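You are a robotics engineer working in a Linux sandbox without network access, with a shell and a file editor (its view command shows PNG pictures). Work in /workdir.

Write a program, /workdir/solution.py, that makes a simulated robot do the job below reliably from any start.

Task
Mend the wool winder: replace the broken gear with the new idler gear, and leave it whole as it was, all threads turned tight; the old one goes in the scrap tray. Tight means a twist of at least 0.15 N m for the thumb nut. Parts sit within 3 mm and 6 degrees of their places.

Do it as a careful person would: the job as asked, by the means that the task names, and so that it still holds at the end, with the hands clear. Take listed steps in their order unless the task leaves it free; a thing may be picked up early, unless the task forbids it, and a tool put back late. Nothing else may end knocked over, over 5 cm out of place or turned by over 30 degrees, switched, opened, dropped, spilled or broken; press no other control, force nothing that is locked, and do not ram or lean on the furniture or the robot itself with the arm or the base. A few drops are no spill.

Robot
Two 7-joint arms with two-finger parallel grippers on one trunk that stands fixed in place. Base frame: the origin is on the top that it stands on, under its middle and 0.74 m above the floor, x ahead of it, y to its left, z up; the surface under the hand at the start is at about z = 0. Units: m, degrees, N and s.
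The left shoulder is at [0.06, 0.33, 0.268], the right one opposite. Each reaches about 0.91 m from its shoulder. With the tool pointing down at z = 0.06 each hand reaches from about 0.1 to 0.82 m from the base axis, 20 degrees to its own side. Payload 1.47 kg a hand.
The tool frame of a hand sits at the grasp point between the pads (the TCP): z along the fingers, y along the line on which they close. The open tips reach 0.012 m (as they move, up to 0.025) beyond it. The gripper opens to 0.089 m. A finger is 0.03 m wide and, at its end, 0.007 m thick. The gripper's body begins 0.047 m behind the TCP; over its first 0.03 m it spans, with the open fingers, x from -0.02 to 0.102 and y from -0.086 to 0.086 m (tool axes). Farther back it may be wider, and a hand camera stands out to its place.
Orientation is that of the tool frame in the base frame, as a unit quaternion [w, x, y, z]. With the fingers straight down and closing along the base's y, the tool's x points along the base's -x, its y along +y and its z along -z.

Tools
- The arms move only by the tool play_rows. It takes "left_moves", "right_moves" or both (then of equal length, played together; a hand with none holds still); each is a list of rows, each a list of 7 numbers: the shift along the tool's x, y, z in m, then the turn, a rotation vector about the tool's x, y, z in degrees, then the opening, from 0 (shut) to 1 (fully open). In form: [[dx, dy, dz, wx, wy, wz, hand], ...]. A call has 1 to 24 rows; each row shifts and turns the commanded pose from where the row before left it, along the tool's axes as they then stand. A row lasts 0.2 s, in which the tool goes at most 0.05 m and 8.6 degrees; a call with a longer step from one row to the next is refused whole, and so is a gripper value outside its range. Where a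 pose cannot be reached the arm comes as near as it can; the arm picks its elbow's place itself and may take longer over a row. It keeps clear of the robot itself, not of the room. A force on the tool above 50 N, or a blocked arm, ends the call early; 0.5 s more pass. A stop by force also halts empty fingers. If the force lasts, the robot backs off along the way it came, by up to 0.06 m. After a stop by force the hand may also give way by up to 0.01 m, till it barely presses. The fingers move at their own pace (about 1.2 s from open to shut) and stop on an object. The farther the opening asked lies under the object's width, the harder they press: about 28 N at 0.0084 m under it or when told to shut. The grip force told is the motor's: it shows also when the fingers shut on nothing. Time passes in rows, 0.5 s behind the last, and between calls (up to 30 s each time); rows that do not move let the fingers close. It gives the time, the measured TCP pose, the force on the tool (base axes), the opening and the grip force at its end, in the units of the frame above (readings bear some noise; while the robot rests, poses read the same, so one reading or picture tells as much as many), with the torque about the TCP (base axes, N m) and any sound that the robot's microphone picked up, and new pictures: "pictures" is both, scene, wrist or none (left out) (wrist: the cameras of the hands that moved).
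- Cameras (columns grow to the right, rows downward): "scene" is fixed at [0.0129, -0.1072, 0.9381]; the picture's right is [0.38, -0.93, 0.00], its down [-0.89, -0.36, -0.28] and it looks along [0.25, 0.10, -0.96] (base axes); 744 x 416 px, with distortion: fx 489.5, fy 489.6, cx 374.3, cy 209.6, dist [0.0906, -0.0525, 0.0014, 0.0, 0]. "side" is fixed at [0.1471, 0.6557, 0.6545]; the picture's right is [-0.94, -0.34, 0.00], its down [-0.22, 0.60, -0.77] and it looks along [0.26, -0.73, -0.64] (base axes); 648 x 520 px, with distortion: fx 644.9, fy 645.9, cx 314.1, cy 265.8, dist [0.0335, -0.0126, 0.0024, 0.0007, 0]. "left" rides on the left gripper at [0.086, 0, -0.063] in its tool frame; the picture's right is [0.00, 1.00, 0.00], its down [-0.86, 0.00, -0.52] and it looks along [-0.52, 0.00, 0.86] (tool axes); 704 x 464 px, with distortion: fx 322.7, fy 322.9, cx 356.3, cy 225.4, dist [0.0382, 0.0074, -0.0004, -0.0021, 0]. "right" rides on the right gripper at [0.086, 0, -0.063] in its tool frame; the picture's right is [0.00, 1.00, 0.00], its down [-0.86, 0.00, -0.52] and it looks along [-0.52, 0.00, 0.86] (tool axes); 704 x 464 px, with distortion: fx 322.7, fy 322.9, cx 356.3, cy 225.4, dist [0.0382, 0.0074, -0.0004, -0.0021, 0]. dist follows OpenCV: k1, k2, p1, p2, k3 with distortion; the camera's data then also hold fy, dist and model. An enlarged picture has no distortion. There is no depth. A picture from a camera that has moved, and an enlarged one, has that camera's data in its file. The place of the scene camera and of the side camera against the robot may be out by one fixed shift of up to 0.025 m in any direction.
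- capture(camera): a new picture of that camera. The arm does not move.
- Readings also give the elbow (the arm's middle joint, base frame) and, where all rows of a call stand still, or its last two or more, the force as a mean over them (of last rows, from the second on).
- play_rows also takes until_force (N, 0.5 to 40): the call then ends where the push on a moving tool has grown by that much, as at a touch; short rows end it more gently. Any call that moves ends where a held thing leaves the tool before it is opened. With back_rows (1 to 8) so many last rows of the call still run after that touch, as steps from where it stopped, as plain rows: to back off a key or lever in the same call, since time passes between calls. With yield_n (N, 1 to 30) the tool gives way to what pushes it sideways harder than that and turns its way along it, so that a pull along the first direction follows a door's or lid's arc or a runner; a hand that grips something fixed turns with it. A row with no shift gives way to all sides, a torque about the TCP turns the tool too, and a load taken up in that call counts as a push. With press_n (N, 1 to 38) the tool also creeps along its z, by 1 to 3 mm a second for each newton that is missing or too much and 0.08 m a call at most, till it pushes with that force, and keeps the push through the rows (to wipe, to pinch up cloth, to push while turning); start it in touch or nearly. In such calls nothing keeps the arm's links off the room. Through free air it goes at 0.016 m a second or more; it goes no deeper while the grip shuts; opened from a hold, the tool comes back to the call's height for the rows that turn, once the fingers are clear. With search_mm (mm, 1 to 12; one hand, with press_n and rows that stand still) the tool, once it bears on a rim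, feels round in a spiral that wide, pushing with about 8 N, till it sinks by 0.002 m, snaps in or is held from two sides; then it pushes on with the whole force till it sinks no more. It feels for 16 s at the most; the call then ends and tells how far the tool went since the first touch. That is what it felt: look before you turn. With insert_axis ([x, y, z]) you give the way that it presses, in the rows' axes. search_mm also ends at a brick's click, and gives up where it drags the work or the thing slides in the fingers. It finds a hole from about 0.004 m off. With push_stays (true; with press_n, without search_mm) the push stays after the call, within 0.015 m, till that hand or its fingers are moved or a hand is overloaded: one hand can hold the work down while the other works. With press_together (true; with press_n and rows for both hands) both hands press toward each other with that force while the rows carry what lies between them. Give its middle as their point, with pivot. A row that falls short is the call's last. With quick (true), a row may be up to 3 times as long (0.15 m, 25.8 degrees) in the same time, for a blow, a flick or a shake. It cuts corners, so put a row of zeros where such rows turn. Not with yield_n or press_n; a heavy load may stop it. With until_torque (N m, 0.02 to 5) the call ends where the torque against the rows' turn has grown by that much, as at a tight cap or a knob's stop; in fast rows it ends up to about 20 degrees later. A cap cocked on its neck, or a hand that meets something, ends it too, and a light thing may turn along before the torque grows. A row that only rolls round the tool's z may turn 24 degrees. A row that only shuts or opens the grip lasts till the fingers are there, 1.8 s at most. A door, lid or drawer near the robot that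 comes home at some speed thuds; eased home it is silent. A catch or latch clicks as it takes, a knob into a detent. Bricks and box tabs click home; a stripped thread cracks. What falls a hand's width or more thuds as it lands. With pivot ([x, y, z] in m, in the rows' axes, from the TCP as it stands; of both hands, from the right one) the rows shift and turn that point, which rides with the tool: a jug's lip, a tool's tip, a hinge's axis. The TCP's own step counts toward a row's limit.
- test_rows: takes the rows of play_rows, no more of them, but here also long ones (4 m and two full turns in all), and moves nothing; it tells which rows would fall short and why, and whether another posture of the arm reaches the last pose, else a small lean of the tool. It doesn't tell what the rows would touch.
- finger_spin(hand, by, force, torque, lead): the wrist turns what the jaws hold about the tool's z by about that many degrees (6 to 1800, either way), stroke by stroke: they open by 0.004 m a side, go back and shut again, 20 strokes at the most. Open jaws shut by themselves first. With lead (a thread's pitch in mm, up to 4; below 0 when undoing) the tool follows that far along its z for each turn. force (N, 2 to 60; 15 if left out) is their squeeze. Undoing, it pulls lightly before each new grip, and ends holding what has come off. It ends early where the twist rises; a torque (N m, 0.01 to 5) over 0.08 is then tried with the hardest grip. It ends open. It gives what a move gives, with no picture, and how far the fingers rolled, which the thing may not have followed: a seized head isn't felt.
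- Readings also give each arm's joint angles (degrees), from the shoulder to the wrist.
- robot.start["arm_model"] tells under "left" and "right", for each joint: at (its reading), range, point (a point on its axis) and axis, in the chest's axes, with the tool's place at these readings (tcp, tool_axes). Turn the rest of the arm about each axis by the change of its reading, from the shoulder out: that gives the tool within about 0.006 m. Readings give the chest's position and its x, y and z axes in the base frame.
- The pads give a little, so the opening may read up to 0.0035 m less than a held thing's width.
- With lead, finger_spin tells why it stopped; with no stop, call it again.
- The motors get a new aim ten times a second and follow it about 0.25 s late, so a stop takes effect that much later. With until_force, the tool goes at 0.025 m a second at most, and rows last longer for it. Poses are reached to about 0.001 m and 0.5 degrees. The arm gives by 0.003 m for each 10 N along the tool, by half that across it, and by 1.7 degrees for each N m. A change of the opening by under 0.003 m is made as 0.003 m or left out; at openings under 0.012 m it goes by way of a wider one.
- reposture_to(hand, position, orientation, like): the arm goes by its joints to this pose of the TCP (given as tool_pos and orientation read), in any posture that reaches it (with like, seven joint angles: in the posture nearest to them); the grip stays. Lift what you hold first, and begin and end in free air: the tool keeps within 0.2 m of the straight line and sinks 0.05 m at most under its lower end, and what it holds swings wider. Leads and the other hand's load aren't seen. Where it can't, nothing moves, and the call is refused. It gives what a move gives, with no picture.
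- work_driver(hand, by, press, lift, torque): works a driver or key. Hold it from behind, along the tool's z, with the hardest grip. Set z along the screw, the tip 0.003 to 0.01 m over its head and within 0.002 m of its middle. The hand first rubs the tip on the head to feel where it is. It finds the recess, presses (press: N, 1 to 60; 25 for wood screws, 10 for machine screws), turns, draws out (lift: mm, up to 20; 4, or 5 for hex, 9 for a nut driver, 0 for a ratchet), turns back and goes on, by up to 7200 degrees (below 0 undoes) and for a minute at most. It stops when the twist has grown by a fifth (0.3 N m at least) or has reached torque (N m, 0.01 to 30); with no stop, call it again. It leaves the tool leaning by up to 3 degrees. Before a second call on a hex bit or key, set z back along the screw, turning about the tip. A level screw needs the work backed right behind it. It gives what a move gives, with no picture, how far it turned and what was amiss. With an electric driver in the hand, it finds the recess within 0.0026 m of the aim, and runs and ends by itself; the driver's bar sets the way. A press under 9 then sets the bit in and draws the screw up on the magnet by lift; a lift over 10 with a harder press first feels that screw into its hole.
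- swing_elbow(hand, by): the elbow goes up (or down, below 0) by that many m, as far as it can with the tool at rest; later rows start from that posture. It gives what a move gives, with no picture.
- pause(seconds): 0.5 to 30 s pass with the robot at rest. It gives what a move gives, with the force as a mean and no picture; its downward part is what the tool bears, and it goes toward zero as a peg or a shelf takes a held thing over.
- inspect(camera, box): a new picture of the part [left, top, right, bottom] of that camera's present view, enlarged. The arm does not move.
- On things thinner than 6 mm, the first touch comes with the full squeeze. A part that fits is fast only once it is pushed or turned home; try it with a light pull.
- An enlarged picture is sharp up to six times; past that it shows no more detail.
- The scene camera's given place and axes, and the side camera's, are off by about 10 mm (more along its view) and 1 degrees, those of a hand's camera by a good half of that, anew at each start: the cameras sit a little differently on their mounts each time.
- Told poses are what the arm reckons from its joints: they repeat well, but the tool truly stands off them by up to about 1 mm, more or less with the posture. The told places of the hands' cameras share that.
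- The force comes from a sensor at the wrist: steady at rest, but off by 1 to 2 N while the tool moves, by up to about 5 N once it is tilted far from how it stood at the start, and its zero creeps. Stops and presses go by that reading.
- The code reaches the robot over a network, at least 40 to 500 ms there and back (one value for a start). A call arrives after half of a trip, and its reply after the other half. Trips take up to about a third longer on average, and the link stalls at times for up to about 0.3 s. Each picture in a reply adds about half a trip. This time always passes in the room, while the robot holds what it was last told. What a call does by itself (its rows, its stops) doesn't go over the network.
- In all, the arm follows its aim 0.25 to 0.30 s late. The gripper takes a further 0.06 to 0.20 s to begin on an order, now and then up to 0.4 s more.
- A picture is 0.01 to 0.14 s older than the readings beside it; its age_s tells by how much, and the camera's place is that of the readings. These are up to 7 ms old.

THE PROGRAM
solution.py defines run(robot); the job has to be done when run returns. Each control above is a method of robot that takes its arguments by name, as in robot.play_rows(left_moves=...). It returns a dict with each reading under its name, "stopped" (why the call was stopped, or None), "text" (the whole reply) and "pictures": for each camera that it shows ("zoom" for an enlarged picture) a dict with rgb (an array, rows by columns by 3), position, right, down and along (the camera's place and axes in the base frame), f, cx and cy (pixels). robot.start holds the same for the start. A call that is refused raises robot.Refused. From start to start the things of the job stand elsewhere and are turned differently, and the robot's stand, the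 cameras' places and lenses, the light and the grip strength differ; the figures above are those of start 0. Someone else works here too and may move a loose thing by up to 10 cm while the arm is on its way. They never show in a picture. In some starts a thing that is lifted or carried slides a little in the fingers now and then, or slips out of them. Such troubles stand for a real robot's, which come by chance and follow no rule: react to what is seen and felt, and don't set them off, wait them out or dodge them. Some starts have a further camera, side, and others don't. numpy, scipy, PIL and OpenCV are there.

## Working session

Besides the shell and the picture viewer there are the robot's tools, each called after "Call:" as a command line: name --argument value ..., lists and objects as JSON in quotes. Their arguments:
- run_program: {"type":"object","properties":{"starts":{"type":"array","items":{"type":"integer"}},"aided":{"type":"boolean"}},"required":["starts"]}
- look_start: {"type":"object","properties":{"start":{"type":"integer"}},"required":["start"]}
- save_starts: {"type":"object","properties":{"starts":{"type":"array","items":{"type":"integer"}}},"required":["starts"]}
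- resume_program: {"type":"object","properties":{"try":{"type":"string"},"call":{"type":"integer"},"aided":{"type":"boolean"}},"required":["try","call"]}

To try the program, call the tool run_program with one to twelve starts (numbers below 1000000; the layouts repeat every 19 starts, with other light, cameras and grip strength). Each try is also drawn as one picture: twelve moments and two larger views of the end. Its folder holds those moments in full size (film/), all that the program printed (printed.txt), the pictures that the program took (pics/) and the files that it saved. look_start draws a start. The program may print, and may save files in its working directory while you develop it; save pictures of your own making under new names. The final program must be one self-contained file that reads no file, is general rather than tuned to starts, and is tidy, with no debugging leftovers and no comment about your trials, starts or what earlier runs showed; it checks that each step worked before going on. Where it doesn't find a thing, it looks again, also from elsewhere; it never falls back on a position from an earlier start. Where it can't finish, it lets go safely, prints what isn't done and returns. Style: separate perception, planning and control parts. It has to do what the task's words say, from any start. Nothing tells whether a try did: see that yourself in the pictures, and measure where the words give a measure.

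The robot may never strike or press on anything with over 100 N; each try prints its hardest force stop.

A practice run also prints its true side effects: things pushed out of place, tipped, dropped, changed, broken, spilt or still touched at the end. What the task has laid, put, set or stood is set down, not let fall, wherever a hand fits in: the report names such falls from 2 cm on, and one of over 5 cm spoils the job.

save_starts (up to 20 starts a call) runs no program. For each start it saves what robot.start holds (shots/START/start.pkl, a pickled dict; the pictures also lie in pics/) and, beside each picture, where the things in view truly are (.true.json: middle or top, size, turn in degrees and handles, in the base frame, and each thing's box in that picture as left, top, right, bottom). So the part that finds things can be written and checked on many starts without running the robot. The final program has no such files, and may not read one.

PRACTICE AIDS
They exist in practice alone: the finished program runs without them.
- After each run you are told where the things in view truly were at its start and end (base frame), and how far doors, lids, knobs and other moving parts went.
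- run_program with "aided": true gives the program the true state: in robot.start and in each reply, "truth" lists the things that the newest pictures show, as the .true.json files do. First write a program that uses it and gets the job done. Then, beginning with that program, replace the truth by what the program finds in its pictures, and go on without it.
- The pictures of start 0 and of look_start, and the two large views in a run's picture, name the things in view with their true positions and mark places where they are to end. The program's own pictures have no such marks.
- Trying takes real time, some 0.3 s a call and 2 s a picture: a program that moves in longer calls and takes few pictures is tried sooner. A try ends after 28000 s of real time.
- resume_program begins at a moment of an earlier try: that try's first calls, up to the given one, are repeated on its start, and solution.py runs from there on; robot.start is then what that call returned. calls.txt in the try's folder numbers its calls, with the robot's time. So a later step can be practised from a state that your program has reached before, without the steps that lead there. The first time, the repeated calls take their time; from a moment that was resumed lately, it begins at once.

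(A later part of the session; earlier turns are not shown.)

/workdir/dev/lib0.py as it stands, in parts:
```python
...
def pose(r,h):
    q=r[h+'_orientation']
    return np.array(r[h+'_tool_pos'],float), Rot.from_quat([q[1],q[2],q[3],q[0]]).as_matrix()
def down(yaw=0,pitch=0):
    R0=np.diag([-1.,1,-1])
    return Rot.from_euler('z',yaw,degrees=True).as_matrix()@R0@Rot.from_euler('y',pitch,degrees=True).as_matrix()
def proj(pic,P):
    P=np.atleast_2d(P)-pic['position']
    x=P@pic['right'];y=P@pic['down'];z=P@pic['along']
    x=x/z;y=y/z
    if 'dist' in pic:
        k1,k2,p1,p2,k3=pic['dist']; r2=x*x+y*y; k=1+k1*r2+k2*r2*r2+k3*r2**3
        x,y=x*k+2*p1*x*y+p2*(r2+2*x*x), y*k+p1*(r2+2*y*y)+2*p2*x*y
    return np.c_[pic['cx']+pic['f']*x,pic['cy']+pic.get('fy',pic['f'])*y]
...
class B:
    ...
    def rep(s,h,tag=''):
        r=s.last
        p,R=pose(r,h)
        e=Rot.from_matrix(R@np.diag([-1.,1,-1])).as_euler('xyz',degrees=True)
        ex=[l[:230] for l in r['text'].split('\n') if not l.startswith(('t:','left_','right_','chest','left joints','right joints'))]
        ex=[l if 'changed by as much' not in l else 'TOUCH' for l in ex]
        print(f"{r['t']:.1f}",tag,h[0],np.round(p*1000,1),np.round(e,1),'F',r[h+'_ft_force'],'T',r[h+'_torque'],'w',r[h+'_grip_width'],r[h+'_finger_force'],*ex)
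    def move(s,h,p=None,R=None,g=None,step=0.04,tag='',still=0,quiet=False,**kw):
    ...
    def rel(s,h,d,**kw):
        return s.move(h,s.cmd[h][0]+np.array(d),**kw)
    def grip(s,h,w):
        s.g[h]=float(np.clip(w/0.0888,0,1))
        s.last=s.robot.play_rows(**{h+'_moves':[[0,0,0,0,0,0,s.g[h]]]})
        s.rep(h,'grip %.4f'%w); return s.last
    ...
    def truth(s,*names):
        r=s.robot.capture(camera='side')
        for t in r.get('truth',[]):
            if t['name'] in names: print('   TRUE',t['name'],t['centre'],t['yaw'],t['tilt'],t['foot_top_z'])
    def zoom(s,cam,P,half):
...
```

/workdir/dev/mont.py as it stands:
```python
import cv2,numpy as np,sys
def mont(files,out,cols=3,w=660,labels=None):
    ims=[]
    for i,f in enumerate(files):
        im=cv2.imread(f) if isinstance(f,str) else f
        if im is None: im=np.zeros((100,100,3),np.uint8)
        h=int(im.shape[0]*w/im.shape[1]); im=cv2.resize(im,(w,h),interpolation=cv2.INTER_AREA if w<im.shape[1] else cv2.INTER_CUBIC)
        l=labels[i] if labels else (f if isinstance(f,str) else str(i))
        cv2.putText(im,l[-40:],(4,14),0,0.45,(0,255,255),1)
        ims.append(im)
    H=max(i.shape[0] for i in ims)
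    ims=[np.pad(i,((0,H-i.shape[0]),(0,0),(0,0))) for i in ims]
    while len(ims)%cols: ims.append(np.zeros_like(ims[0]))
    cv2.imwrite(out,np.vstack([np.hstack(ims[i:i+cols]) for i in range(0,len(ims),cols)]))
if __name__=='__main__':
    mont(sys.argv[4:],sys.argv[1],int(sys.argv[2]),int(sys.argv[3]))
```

```bash
cd /workdir; d=$(ls -d runs/* | tail -1); echo $d; head -20 $d/printed.txt; cat $d/calls.txt | tail -1
```

```text
runs/011_start0
431.9  r [365.   -3.7  65.3] [ -0.1   0.1 -12.5] F [0.0, 0.0, 0.2] T [0.01, -0.03, 0.03] w 0.0237 27.2
433.7  r [365.   -3.7  65.3] [ -0.1   0.1 -14.6] F [-0.2, 0.0, 0.2] T [0.02, -0.03, 0.04] w 0.0237 27.1
435.4  r [365.   -3.7  65.3] [ -0.1   0.1 -16.8] F [-0.5, 0.1, 0.2] T [0.02, -0.06, 0.02] w 0.0237 27.0
437.0  r [365.   -3.8  65.3] [ -0.1   0.1 -18.6] F [-0.5, 0.1, 0.3] T [0.01, -0.04, 0.02] w 0.0237 26.5
438.7  r [365.   -3.8  65.3] [ -0.1   0.1 -20.6] F [-0.4, -0.1, 0.2] T [0.02, -0.06, 0.03] w 0.0237 26.9
440.4  r [365.   -3.8  65.3] [ -0.1   0.1 -22.6] F [-0.1, -0.1, 0.2] T [0.01, -0.04, 0.03] w 0.0237 27.2
442.2  r [365.   -3.8  65.3] [ -0.1   0.1 -24.8] F [-0.4, -0.1, 0.2] T [-0.01, -0.08, 0.03] w 0.0237 27.7
443.9  r [365.   -3.9  65.3] [ -0.1   0.1 -26.3] F [-0.3, -0.1, 0.0] T [0.02, -0.05, 0.04] w 0.0237 26.6
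445.6  r [365.   -3.9  65.3] [ -0.1   0.1 -28.7] F [-0.3, 0.0, 0.2] T [0.02, -0.05, 0.02] w 0.0237 27.3
447.2  r [364.9  -3.9  65.3] [ -0.1   0.1 -30.7] F [-0.6, 0.2, 0.1] T [0.02, -0.08, 0.04] w 0.0237 27.3
448.9  r [364.9  -3.9  65.3] [ -0.1   0.1 -32.6] F [-0.4, 0.0, 0.1] T [0.02, -0.05, 0.03] w 0.0237 27.0
450.6  r [364.9  -4.   65.2] [ -0.1   0.1 -34.6] F [-0.5, 0.1, 0.0] T [0.02, -0.06, 0.02] w 0.0237 27.2
452.3  r [364.9  -4.   65.2] [ -0.1   0.1 -36.5] F [-0.5, -0.1, 0.1] T [0.01, -0.07, 0.04] w 0.0237 27.0
454.1  r [364.9  -4.   65.2] [ -0.    0.1 -38.5] F [-0.5, -0.3, 0.3] T [0.04, -0.09, 0.04] w 0.0237 27.2
   TRUE thumb nut [0.365, -0.003, 0.048] -44.0 0 [0.041, 0.055]
456.4 grip 0.0280 r [364.9  -4.   65.2] [ -0.    0.1 -38.5] F [-0.5, 0.1, 0.1] T [0.01, -0.09, 0.02] w 0.0276 0.1
   TRUE thumb nut [0.365, -0.003, 0.048] -44.0 0 [0.041, 0.055]
465.2 grip 0.0000 r [241.5 132.2  26.6] [ -0.2  -0.  -90.2] F [-0.4, 0.1, 0.3] T [0.0, -0.07, 0.01] w 0.022 28.0
469.8  ->[365.  45. 100.] r [364.9  45.7 100.5] [ -0.2  -0.  -90.2] F [-0.7, 0.1, -0.1] T [0.0, -0.1, 0.03] w 0.022 28.1
472.6  ->[365.  45.  80.] r [365.1  45.6  85.8] [ -0.2  -0.  -90.2] F [-0.9, -0.2, 0.7] T [0.0, -0.08, 0.02] w 0.022 27.9 TOUCH
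285 513.0 s play_rows
```

```bash
cd /workdir; cat > solution.py <<'E'
import sys,time; sys.path.insert(0,'/workdir/dev')
from lib0 import *
def run(robot):
    b=B(robot); h='right'
    X,Y=0.365,-0.003
    def rows(r,**kw):
        b.last=robot.play_rows(right_moves=r,**kw); return b.last
    b.move(h,[X,Y-0.0335,0.2],g=0.7,quiet=True)
    b.move(h,[X,Y-0.0335,0.125],quiet=True)
    b.grip(h,0)
    rows([[0,0,0,0,0,0,0]]*10,press_n=25); b.rep(h)
    rows([[0,0,0,0,0,0,0]]*2); b.rep(h)
    b.truth('winding cone')
    for k in range(5):
        rows([[0,0,-0.0015,0,0,0,0]]); b.rep(h)
    b.cmd[h]=pose(b.last,h)
    b.rel(h,[0,0,0.07],quiet=True)
    b.move(h,[0.24,-0.07,0.2],quiet=True)
    b.move(h,[0.24,-0.07,0.085],quiet=True)
    b.rel(h,[0,0,-0.03],until_force=3,step=0.002,quiet=True)
    b.grip(h,0.06)
    b.rel(h,[0,0,0.13],quiet=True)
    b.move(h,[X,Y,0.2],down(0),g=0.028/0.0888,quiet=True)
    G=0.028/0.0888
    b.move(h,[X,Y,0.15],down(-90),quiet=True)
    b.move(h,[X,Y+0.048,0.15],g=0.45,quiet=True)
    b.move(h,[X,Y+0.048,0.085],quiet=True)
    b.grip(h,0); b.rel(h,[0,0,0.008],step=0.002); b.rel(h,[0,0,0.08],quiet=True)
    b.move(h,[0.24,0.13,0.17],quiet=True);b.move(h,[0.24,0.13,0.04],quiet=True)
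    b.rel(h,[0,0,-0.03],until_force=3,step=0.002,quiet=True)
    b.grip(h,0.03);b.rel(h,[0,0,0.13],quiet=True)
    b.move(h,[X,Y,0.16],quiet=True)
    for k in range(6):
        b.move(h,[X,Y,0.08 if k==0 else 0.068],down(30),g=G,quiet=True)
        b.move(h,[X,Y,0.068],quiet=True)
        b.grip(h,0)
        for j in range(12):
            b.move(h,R=down(20-10*j),still=2,quiet=True)
            T=b.last['right_torque'][2]
            print(T,end=' ')
            if T>0.07: break
        b.rep(h)
        if T>0.07: break
        b.grip(h,0.028)
    for k in range(14):
        rows([[0,0,0,0,0,2,0]]+[[0,0,0,0,0,0,0]]*3); b.rep(h)
        if b.last['right_torque'][2]>0.4: break
    b.truth('thumb nut','bridge plate')
E
```

```text
(no output)
```

Call:
resume_program --try "011_start0" --call 285 --aided true

```text
start 0: the program ran to its end; ended at 662 s after 85 calls; force stops 0; side effects: ww nut is still touched; picture: runs/012_start0/film.png
truly, at the start (base frame, m): drive gear middle [0.365, 0.045, 0.043], turned -90.0 degrees; spindle gear middle [0.365, -0.039, 0.042], turned -90.0 degrees; idler gear middle [0.249, 0.238, 0.006], turned 18.0 degrees; bridge plate middle [0.365, 0.009, 0.036], turned -90.0 degrees; thumb nut middle [0.365, -0.003, 0.048], turned -90.0 degrees; crank middle [0.365, 0.059, 0.077], turned -90.0 degrees; winding cone middle [0.365, -0.043, 0.104], turned -90.0 degrees; broken gear middle [0.365, -0.003, 0.024], turned -90.0 degrees; dish top [0.225, -0.19, 0.004], turned -75.0 degrees; wool winder leaflet middle [0.567, 0.053, 0.133], turned -104.0 degrees; finial middle [0.355, 0.34, 0.015], turned -180.0 degrees; scrap tray middle [0.225, -0.19, 0.009], turned -75.0 degrees; padded arm middle [0.272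, 0.404, 0.007], turned -93.0 degrees; bust section middle [0.408, 0.45, 0.04], turned -100.0 degrees
truly, at the end (base frame, m): drive gear middle [0.365, 0.045, 0.043], turned -90.0 degrees; spindle gear middle [0.365, -0.039, 0.042], turned -89.0 degrees; idler gear middle [0.365, -0.003, 0.024], turned 10.0 degrees; bridge plate middle [0.365, 0.009, 0.036], turned -90.0 degrees; thumb nut middle [0.365, -0.003, 0.048], turned 31.0 degrees; crank middle [0.24, 0.144, 0.019], turned -89.0 degrees; winding cone middle [0.239, -0.078, 0.048], turned -90.0 degrees; broken gear middle [0.226, -0.19, 0.01], turned -75.0 degrees; dish top [0.225, -0.19, 0.004], turned -75.0 degrees; wool winder leaflet middle [0.567, 0.053, 0.133], turned -104.0 degrees; scrap tray middle [0.225, -0.19, 0.009], turned -75.0 degrees; finial middle [0.355, 0.34, 0.015], turned -180.0 degrees; bust section middle [0.408, 0.45, 0.04], turned -100.0 degrees; padded arm middle [0.273, 0.484, 0.007], turned -86.0 degrees; padded arm middle [0.272, 0.404, 0.007], turned -93.0 degrees; dress form foot middle [0.335, 0.6, 0.013], turned -90.0 degrees
0232 27.9
0.06 0.04 0.05 0.04 0.06 0.05 0.04 0.05 0.05 0.03 0.05 0.01 590.9  r [364.6  -1.8  69. ] [  0.1   0.4 -90. ] F [2.1, 7.1, -0.1] T [0.18, -0.03, 0.01] w 0.0232 27.8
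593.1 grip 0.0280 r [364.6  -1.8  69. ] [  0.2   0.5 -90.2] F [-0.6, -0.3, -0.1] T [0.05, -0.09, 0.02] w 0.0284 0.1
600.0 grip 0.0000 r [363.4  -3.7  69.6] [-0.3 -0.1 29.8] F [-1.7, 2.0, -0.2] T [0.1, -0.08, 0.02] w 0.0232 27.9
0.06 0.04 0.05 0.01 0.04 0.04 0.06 0.03 0.05 0.03 0.05 0.05 620.5  r [364.4  -2.4  69.3] [ -0.   -0.2 -89.9] F [-0.1, 5.3, 0.1] T [0.24, -0.17, 0.05] w 0.0232 27.8
622.2 grip 0.0280 r [364.4  -2.5  69.2] [  0.   -0.2 -90. ] F [-0.6, -0.3, 0.0] T [0.07, -0.09, 0.03] w 0.0284 0.2
628.7 grip 0.0000 r [363.3  -3.9  69.7] [-0.1  0.  30. ] F [-1.7, 2.5, 0.0] T [0.13, -0.05, 0.04] w 0.0232 27.7
0.05 0.05 0.05 0.07 0.33 637.1  r [363.6  -2.8  69.5] [  0.1  -0.1 -19.2] F [-0.9, 3.2, -0.1] T [0.11, -0.06, 0.33] w 0.0237 27.8
638.8  r [363.9  -3.1  69.6] [  0.   -0.1 -21.6] F [0.2, 4.4, -0.2] T [0.22, -0.14, 0.22] w 0.0237 28.1
640.5  r [363.7  -2.9  69.7] [ -0.   -0.5 -23.5] F [-0.1, 5.1, -0.1] T [0.12, -0.09, 0.29] w 0.0239 27.7
642.2  r [364.1  -3.   69.7] [ -0.2  -0.1 -25.5] F [-1.7, 3.0, -0.2] T [0.18, -0.11, 0.26] w 0.0239 28.1
643.9  r [364.1  -3.2  69.7] [  0.1   0.  -27.7] F [0.5, 4.8, -0.2] T [0.1, -0.12, 0.25] w 0.0239 27.5
645.6  r [364.   -3.1  69.7] [  0.1  -0.1 -29.7] F [0.5, 4.9, -0.2] T [0.08, -0.05, 0.17] w 0.0239 27.7
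647.3  r [363.9  -2.9  69.8] [  0.   -0.1 -31.8] F [0.9, 4.8, -0.2] T [0.05, -0.06, 0.14] w 0.0239 28.2
649.1  r [364.   -3.1  69.9] [  0.1  -0.1 -33.4] F [0.7, 4.3, -0.2] T [0.12, -0.07, 0.15] w 0.0239 28.0
650.8  r [364.2  -3.2  70. ] [  0.1  -0.1 -36. ] F [0.5, 4.6, -0.2] T [0.1, -0.1, 0.11] w 0.0237 27.6
652.5  r [364.6  -3.5  69.8] [ -0.1   0.2 -38. ] F [0.0, 4.0, 0.1] T [0.11, -0.06, 0.08] w 0.0237 27.4
654.3  r [364.7  -3.7  69.9] [  0.   -0.1 -40.1] F [0.1, 2.8, 0.8] T [0.05, -0.09, 0.1] w 0.0237 28.2
656.0  r [364.8  -3.8  69.9] [  0.3  -0.1 -41.9] F [-0.1, 2.7, 1.1] T [0.08, -0.09, 0.12] w 0.0232 28.1
657.7  r [365.   -3.9  69.8] [ -0.    0.1 -43.9] F [0.9, 3.4, 0.1] T [0.1, -0.09, 0.2] w 0.0232 28.1
659.4  r [364.9  -3.9  69.8] [  0.   -0.4 -45.5] F [0.9, 3.0, 0.3] T [0.11, -0.11, 0.27] w 0.0232 27.6
661.1  r [364.7  -3.8  69.7] [  0.1  -0.5 -47.6] F [1.2, 3.4, -0.2] T [0.14, -0.13, 0.35] w 0.0237 28.4
   TRUE bridge plate [0.365, 0.009, 0.036] -90.0 0 [0.032, 0.041]
   TRUE thumb nut [0.365, -0.003, 0.048] 31.0 0 [0.041, 0.055]
```

```bash
cd /workdir; d=$(ls -d runs/* | tail -1); echo $d; head -16 $d/printed.txt; cat $d/calls.txt | tail -1
```

```text
runs/012_start0
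517.9 grip 0.0000 r [365.4 -36.9 124.9] [ -0.2   0.1 -90.2] F [-0.5, 0.1, 0.4] T [0.0, -0.09, 0.02] w 0.0356 28.0
520.8  r [367.1 -33.6 123.3] [ -0.3   0.3 -90.1] F [-6.2, -2.3, 24.6] T [-0.16, 0.42, 0.0] w 0.0356 27.6 heard: snap
522.1  r [367.1 -33.5 123.3] [ -0.3   0.3 -90.1] F [-6.2, -2.2, 24.5] T [-0.12, 0.4, 0.0] w 0.0356 27.6
   TRUE winding cone [0.368, -0.04, 0.105] -90.0 3 [0.054, 0.155]
523.6  r [366.8 -33.2 123.3] [ -0.1   0.2 -90. ] F [-4.5, -1.0, 20.7] T [0.0, 0.32, 0.01] w 0.0356 28.0
524.7  r [366.9 -33.9 123.3] [ -0.1   0.2 -90. ] F [-4.3, -0.5, 18.8] T [0.05, 0.29, 0.01] w 0.0356 27.3
525.8  r [366.9 -33.9 123.3] [ -0.1   0.2 -90. ] F [-3.9, -0.5, 15.2] T [0.03, 0.24, 0.01] w 0.0356 28.1
526.9  r [366.9 -34.1 123.3] [ -0.1   0.2 -90. ] F [-3.5, -0.3, 13.4] T [0.06, 0.18, 0.01] w 0.0356 28.5
528.0  r [366.9 -34.8 123.2] [  0.    0.3 -90. ] F [-2.1, 0.3, 9.3] T [0.13, 0.08, 0.01] w 0.0356 28.3
536.7 grip 0.0600 r [239.3 -71.3  67.7] [ -0.1  -0.2 -90.2] F [-0.4, 0.0, 0.1] T [0.02, -0.06, 0.03] w 0.0601 0.0
549.6 grip 0.0000 r [364.2  43.3  84.7] [ -0.1  -0.2 -89.8] F [-0.8, -0.1, 0.3] T [0.02, -0.1, 0.02] w 0.022 27.6
551.3  ->[365.  45.  93.] r [363.9  42.6  87.1] [ -0.2  -0.2 -89.8] F [2.7, 3.5, -10.5] T [0.15, -0.13, 0.05] w 0.022 27.7
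559.8 grip 0.0300 r [239.5 128.1  26.5] [ -0.2  -0.3 -89.8] F [-0.4, -0.3, 0.2] T [0.06, -0.06, 0.02] w 0.03 0.2
570.0 grip 0.0000 r [362.9  -3.9  69.4] [-0.3  0.1 30. ] F [-1.5, 2.2, 0.1] T [0.1, -0.03, 0.03] w 0.0232 27.9
0.06 0.04 0.05 0.04 0.06 0.05 0.04 0.05 0.05 0.03 0.05 0.01 590.9  r [364.6  -1.8  69. ] [  0.1   0.4 -90. ] F [2.1, 7.1, -0.1] T [0.18, -0.03, 0.01] w 0.0232 27.8
593.1 grip 0.0280 r [364.6  -1.8  69. ] [  0.2   0.5 -90.2] F [-0.6, -0.3, -0.1] T [0.05, -0.09, 0.02] w 0.0284 0.1
370 661.4 s capture
```

```bash
cd /workdir; cat > solution.py <<'E'
import sys,time; sys.path.insert(0,'/workdir/dev')
from lib0 import *
def run(robot):
    b=B(robot); h='right'
    X,Y=0.365,-0.003
    def look(P,yaw,pitch,dist,half=None):
        R=down(yaw,pitch); al=R@[-0.516,0,0.857]
        # aim a little toward the camera's upper half so that the fingers hide nothing
        cam=np.array(P)-al*dist
        b.move(h,cam-R@[0.086,0,-0.063],R,quiet=True)
        if 'out of reach' in b.last['text']: print('oor',P,yaw,pitch)
        if half: b.zoom(h,P,half)
        else: robot.capture(camera=h)
    b.move('left',[0.3,0.5,0.4],down(),1,quiet=True)
    b.move(h,[0.3,-0.1,0.3],down(),1,quiet=True)
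    for yaw in (30,-30,-90): look([X,Y,0.04],yaw,10,0.3)
    look([X,Y,0.04],-90,-10,0.3)
    look([X,Y,0.04],-60,-20,0.28)
    look([X,Y-0.01,0.04],0,25,0.26)
    look([X,Y-0.01,0.04],0,-20,0.28)
    look([X,Y-0.01,0.07],0,-45,0.24)
    b.zoom(h,[X,Y-0.04,0.1],0.06)
    b.zoom(h,[X,Y+0.05,0.06],0.045)
    b.zoom(h,[X,Y-0.1,0.08],0.085)
    look([X,Y-0.01,0.04],0,0,0.3)
    b.move(h,[0.32,-0.12,0.36],down(0,25),quiet=True); robot.capture(camera=h)
    look([0.05,0,0.05],-90,10,0.4)
    b.move(h,[0.2,-0.15,0.3],down(-150,-10),quiet=True); robot.capture(camera=h)
    b.move(h,[0.2,-0.1,0.25],down(-180,-25),quiet=True); robot.capture(camera=h)
    b.move(h,[0.25,0.05,0.2],down(-170,-30),quiet=True); robot.capture(camera=h)
    robot.capture(camera='scene');robot.capture(camera='side')
E
```

```text
(no output)
```

Call:
run_program --starts '[0]' --aided true

```text
start 0: the program ran to its end; ended at 45 s after 35 calls; force stops 0; side effects: none; picture: runs/013_start0/film.png
truly, at the start (base frame, m): drive gear middle [0.365, 0.045, 0.043], turned -90.0 degrees; spindle gear middle [0.365, -0.039, 0.042], turned -90.0 degrees; idler gear middle [0.249, 0.238, 0.006], turned 18.0 degrees; bridge plate middle [0.365, 0.009, 0.036], turned -90.0 degrees; thumb nut middle [0.365, -0.003, 0.048], turned -90.0 degrees; crank middle [0.365, 0.059, 0.077], turned -90.0 degrees; winding cone middle [0.365, -0.043, 0.104], turned -90.0 degrees; broken gear middle [0.365, -0.003, 0.024], turned -90.0 degrees; dish top [0.225, -0.19, 0.004], turned -75.0 degrees; wool winder leaflet middle [0.567, 0.053, 0.133], turned -104.0 degrees; finial middle [0.355, 0.34, 0.015], turned -180.0 degrees; scrap tray middle [0.225, -0.19, 0.009], turned -75.0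 degrees; padded arm middle [0.272, 0.404, 0.007], turned -93.0 degrees; bust section middle [0.408, 0.45, 0.04], turned -100.0 degrees
truly, at the end (base frame, m): drive gear middle [0.365, 0.045, 0.043], turned -90.0 degrees; spindle gear middle [0.365, -0.039, 0.042], turned -90.0 degrees; idler gear middle [0.249, 0.238, 0.006], turned 18.0 degrees; bridge plate middle [0.365, 0.009, 0.036], turned -90.0 degrees; thumb nut middle [0.365, -0.003, 0.048], turned -90.0 degrees; crank middle [0.365, 0.059, 0.077], turned -90.0 degrees; winding cone middle [0.365, -0.043, 0.104], turned -90.0 degrees; broken gear middle [0.365, -0.003, 0.024], turned -90.0 degrees; dish top [0.225, -0.19, 0.004], turned -75.0 degrees; scrap tray middle [0.225, -0.19, 0.009], turned -75.0 degrees; wool winder leaflet middle [0.567, 0.053, 0.133], turned -104.0 degrees; finial middle [0.355, 0.34, 0.015], turned -180.0 degrees; bust section middle [0.408, 0.45, 0.04], turned -100.0 degrees; padded arm middle [0.273, 0.484, 0.007], turned -86.0 degrees; padded arm middle [0.272, 0.404, 0.007], turned -93.0 degrees; dress form foot middle [0.335, 0.6, 0.013], turned -90.0 degrees
```

```bash
cd /workdir; d=$(ls -d runs/* | tail -1); echo $d; python3 dev/mont.py dev/m.png 5 400  $(ls $d/pics/*.png | tail -n +5)
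```

```text
runs/013_start0
```

View /workdir/dev/m.png

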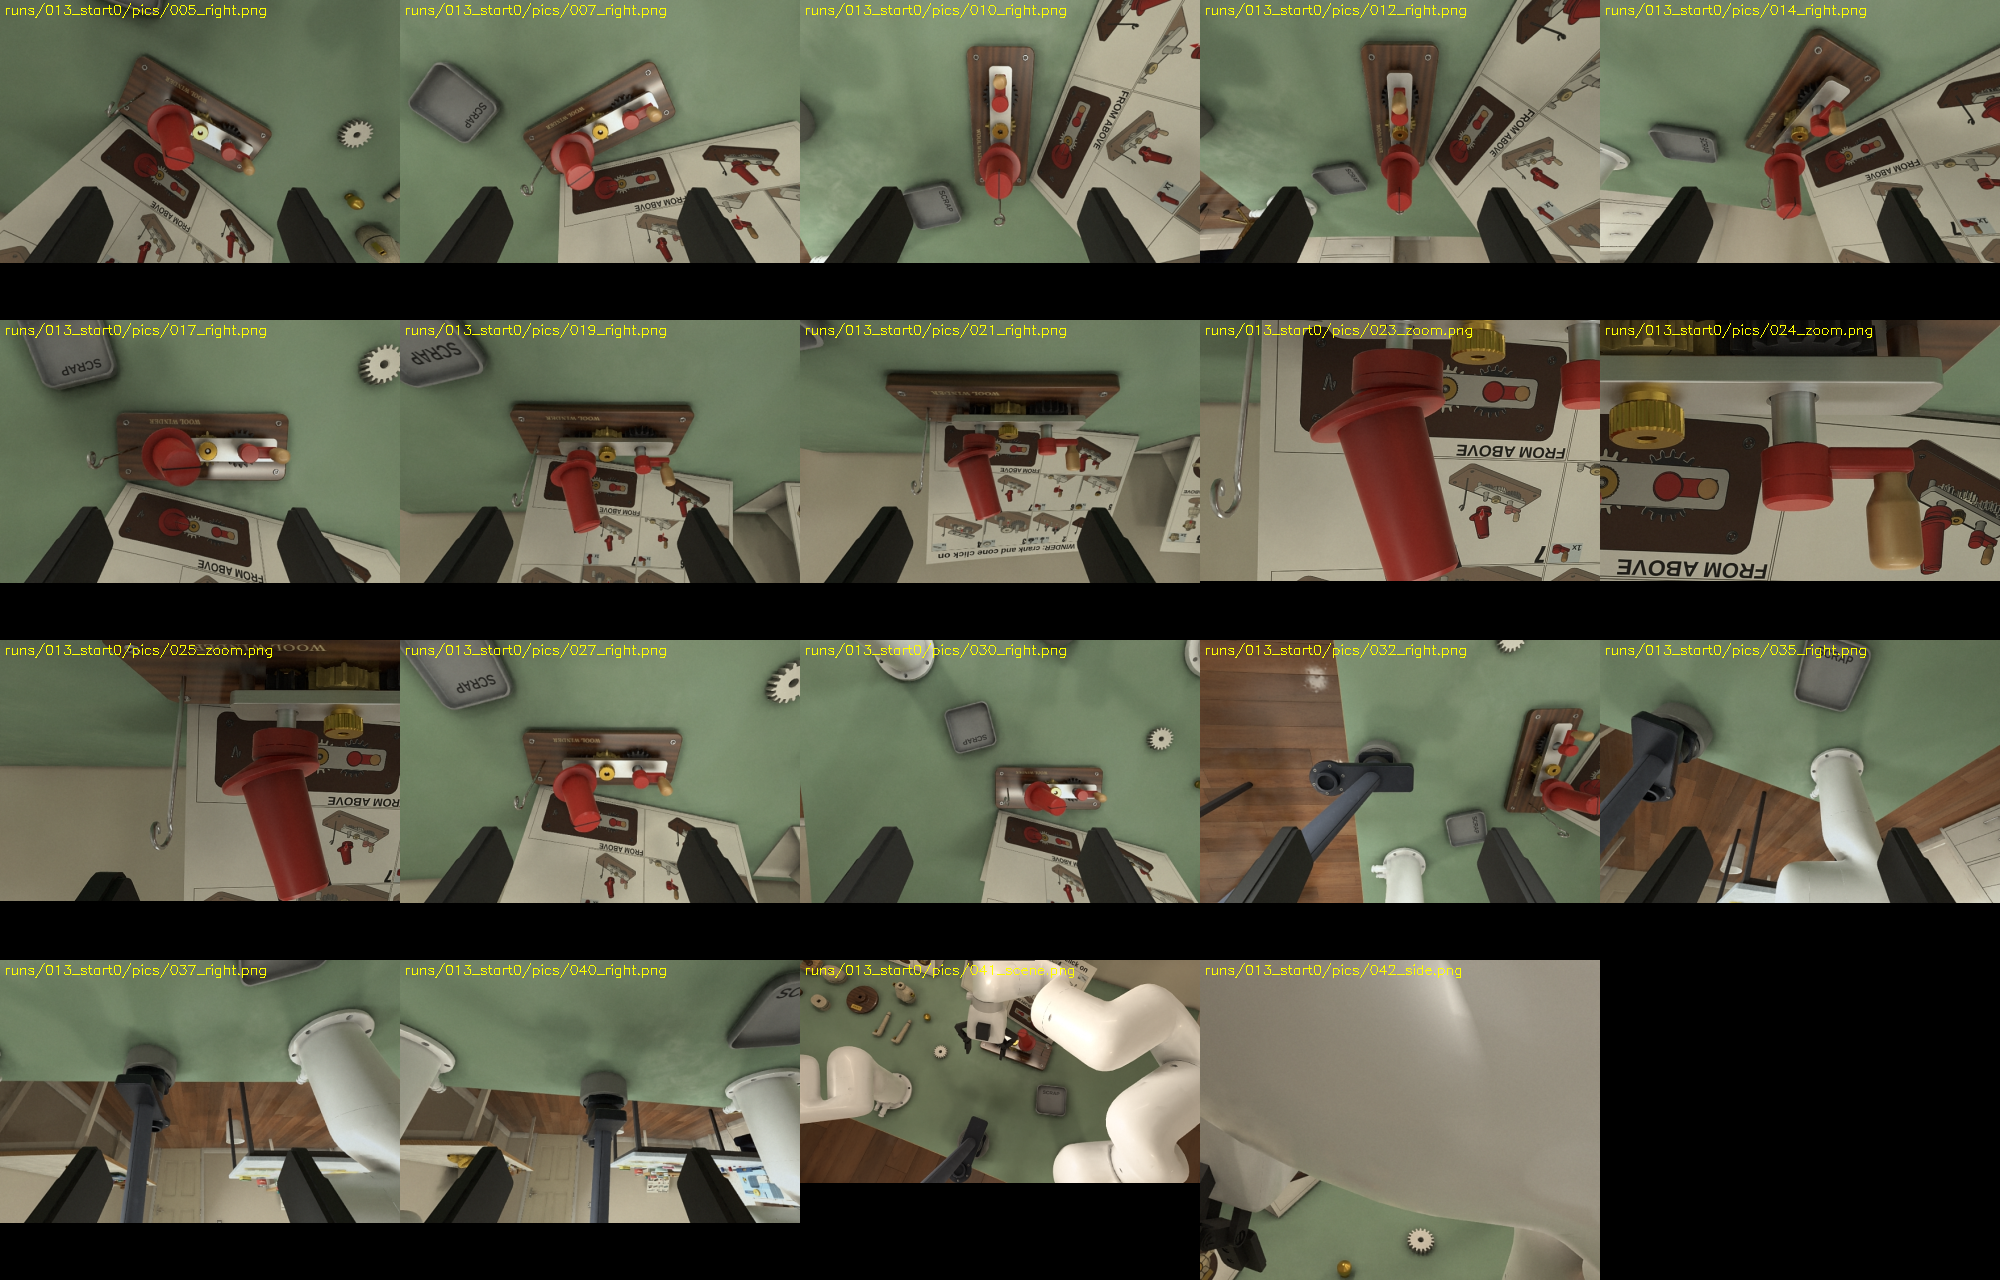

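```bash
cd /workdir; cat > dev/p1_geometry.py <<'E'
"""Mend the wool winder: strip it down to its gears, swap the idler, and build it up again."""
import cv2
import numpy as np
from scipy import ndimage
from scipy.spatial.transform import Rotation

MM = 0.001
UP = np.array([0.0, 0.0, 1.0])


# ======================================================================================
# Geometry: poses are 4 x 4 matrices, lengths are in m, angles in degrees
# ======================================================================================

def pose(position=(0, 0, 0), rotation=None):
    T = np.eye(4)
    T[:3, 3] = position
    if rotation is not None:
        T[:3, :3] = rotation
    return T


def turn(axis, degrees):
    """A pure rotation about 'x', 'y', 'z' or a unit vector."""
    axis = np.eye(3)['xyz'.index(axis)] if isinstance(axis, str) else np.asarray(axis, float)
    return pose(rotation=Rotation.from_rotvec(axis * np.radians(degrees)).as_matrix())


def upright(x, y, z, yaw):
    return pose((x, y, z)) @ turn('z', yaw)


def inverse(T):
    return pose(-T[:3, :3].T @ T[:3, 3], T[:3, :3].T)


def carry(T, points):
    return np.asarray(points, float) @ T[:3, :3].T + T[:3, 3]


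def shifted(T, shift):
    return pose(T[:3, 3] + shift, T[:3, :3])


def nudged(T, step):
    """T shifted by step[:3] and turned about its own origin by step[3:], both in outer axes."""
    return pose(T[:3, 3] + step[:3], Rotation.from_rotvec(step[3:], degrees=True).as_matrix() @ T[:3, :3])


def difference(A, B):
    """The step that nudges A into B."""
    spin = Rotation.from_matrix(B[:3, :3] @ A[:3, :3].T).as_rotvec(degrees=True)
    return np.concatenate([B[:3, 3] - A[:3, 3], spin])


def heading(T):
    return np.degrees(np.arctan2(T[1, 0], T[0, 0]))


def lean(T):
    return np.degrees(np.arccos(np.clip(T[2, 2], -1, 1)))


def wrap(angle, period=360.0):
    return (angle + period / 2) % period - period / 2


def unit(v):
    v = np.asarray(v, float)
    return v / np.maximum(np.linalg.norm(v, axis=-1, keepdims=True), 1e-12)


def flat(T):
    return T[:2, 3]


def distance(a, b):
    return float(np.linalg.norm(np.asarray(a) - np.asarray(b)))
E
cat > dev/tools.py <<'E'
import json,cv2,numpy as np,glob
def loadpic(f):
    d=json.load(open(f[:-4]+'.json'))
    d={k:(np.array(v) if isinstance(v,list) else v) for k,v in d.items()}
    d['rgb']=cv2.imread(f)[:,:,::-1].copy(); return d
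def rect(view,O,U,V,ur,vr,res,grid=10):
    us=np.arange(ur[0],ur[1],res); vs=np.arange(vr[1],vr[0],-res)
    uu,vv=np.meshgrid(us,vs)
    P=np.array(O)+(uu[...,None]*np.array(U)+vv[...,None]*np.array(V))*0.001
    px=view.project(P.reshape(-1,3)).reshape(*uu.shape,2).astype(np.float32)
    im=cv2.remap(view.rgb[:,:,::-1].copy(),px[...,0],px[...,1],cv2.INTER_CUBIC)
    im=np.clip(255*(im/255.)**0.7,0,255).astype(np.uint8)
    ov=im.copy()
    for u in range(int(np.ceil(ur[0]/grid))*grid,int(ur[1]),grid):
        x=int(round((u-ur[0])/res)); cv2.line(ov,(x,0),(x,im.shape[0]),(255,255,0),1)
    for v in range(int(np.ceil(vr[0]/grid))*grid,int(vr[1]),grid):
        y=int(round((vr[1]-v)/res)); cv2.line(ov,(0,y),(im.shape[1],y),(255,255,0),1)
    im=cv2.addWeighted(im,0.7,ov,0.3,0)
    for u in range(int(np.ceil(ur[0]/grid))*grid,int(ur[1]),grid):
        cv2.putText(im,str(u),(int((u-ur[0])/res)-10,12),0,0.38,(0,255,255),1)
    for v in range(int(np.ceil(vr[0]/grid))*grid,int(vr[1]),grid):
        cv2.putText(im,str(v),(0,int((vr[1]-v)/res)+4),0,0.38,(0,255,255),1)
    return im
E
cat > dev/t1.py <<'E'
import sys; sys.path.insert(0,'dev')
from tools import *; import lib0
class V:
    def __init__(s,f): s.p=loadpic(f); s.rgb=s.p['rgb']
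    def project(s,P): return lib0.proj(s.p,P)
O=[0.365,-0.003,0]
a=rect(V('runs/003_start0/pics/014_zoom.png'),O,[0,1,0],[0,0,1],(-125,60),(0,160),0.2)
b=rect(V('runs/003_start0/pics/013_zoom.png'),O,[0,1,0],[0,0,1],(-30,110),(0,160),0.2)
c=rect(V('runs/013_start0/pics/017_right.png'),[0.365,-0.003,0.016],[0,1,0],[-1,0,0],(-170,155),(-65,65),0.2)
cv2.imwrite('dev/m.png',np.vstack([np.hstack([a,b]),c]))
E
python3 dev/t1.py
```

```text
(no output)
```

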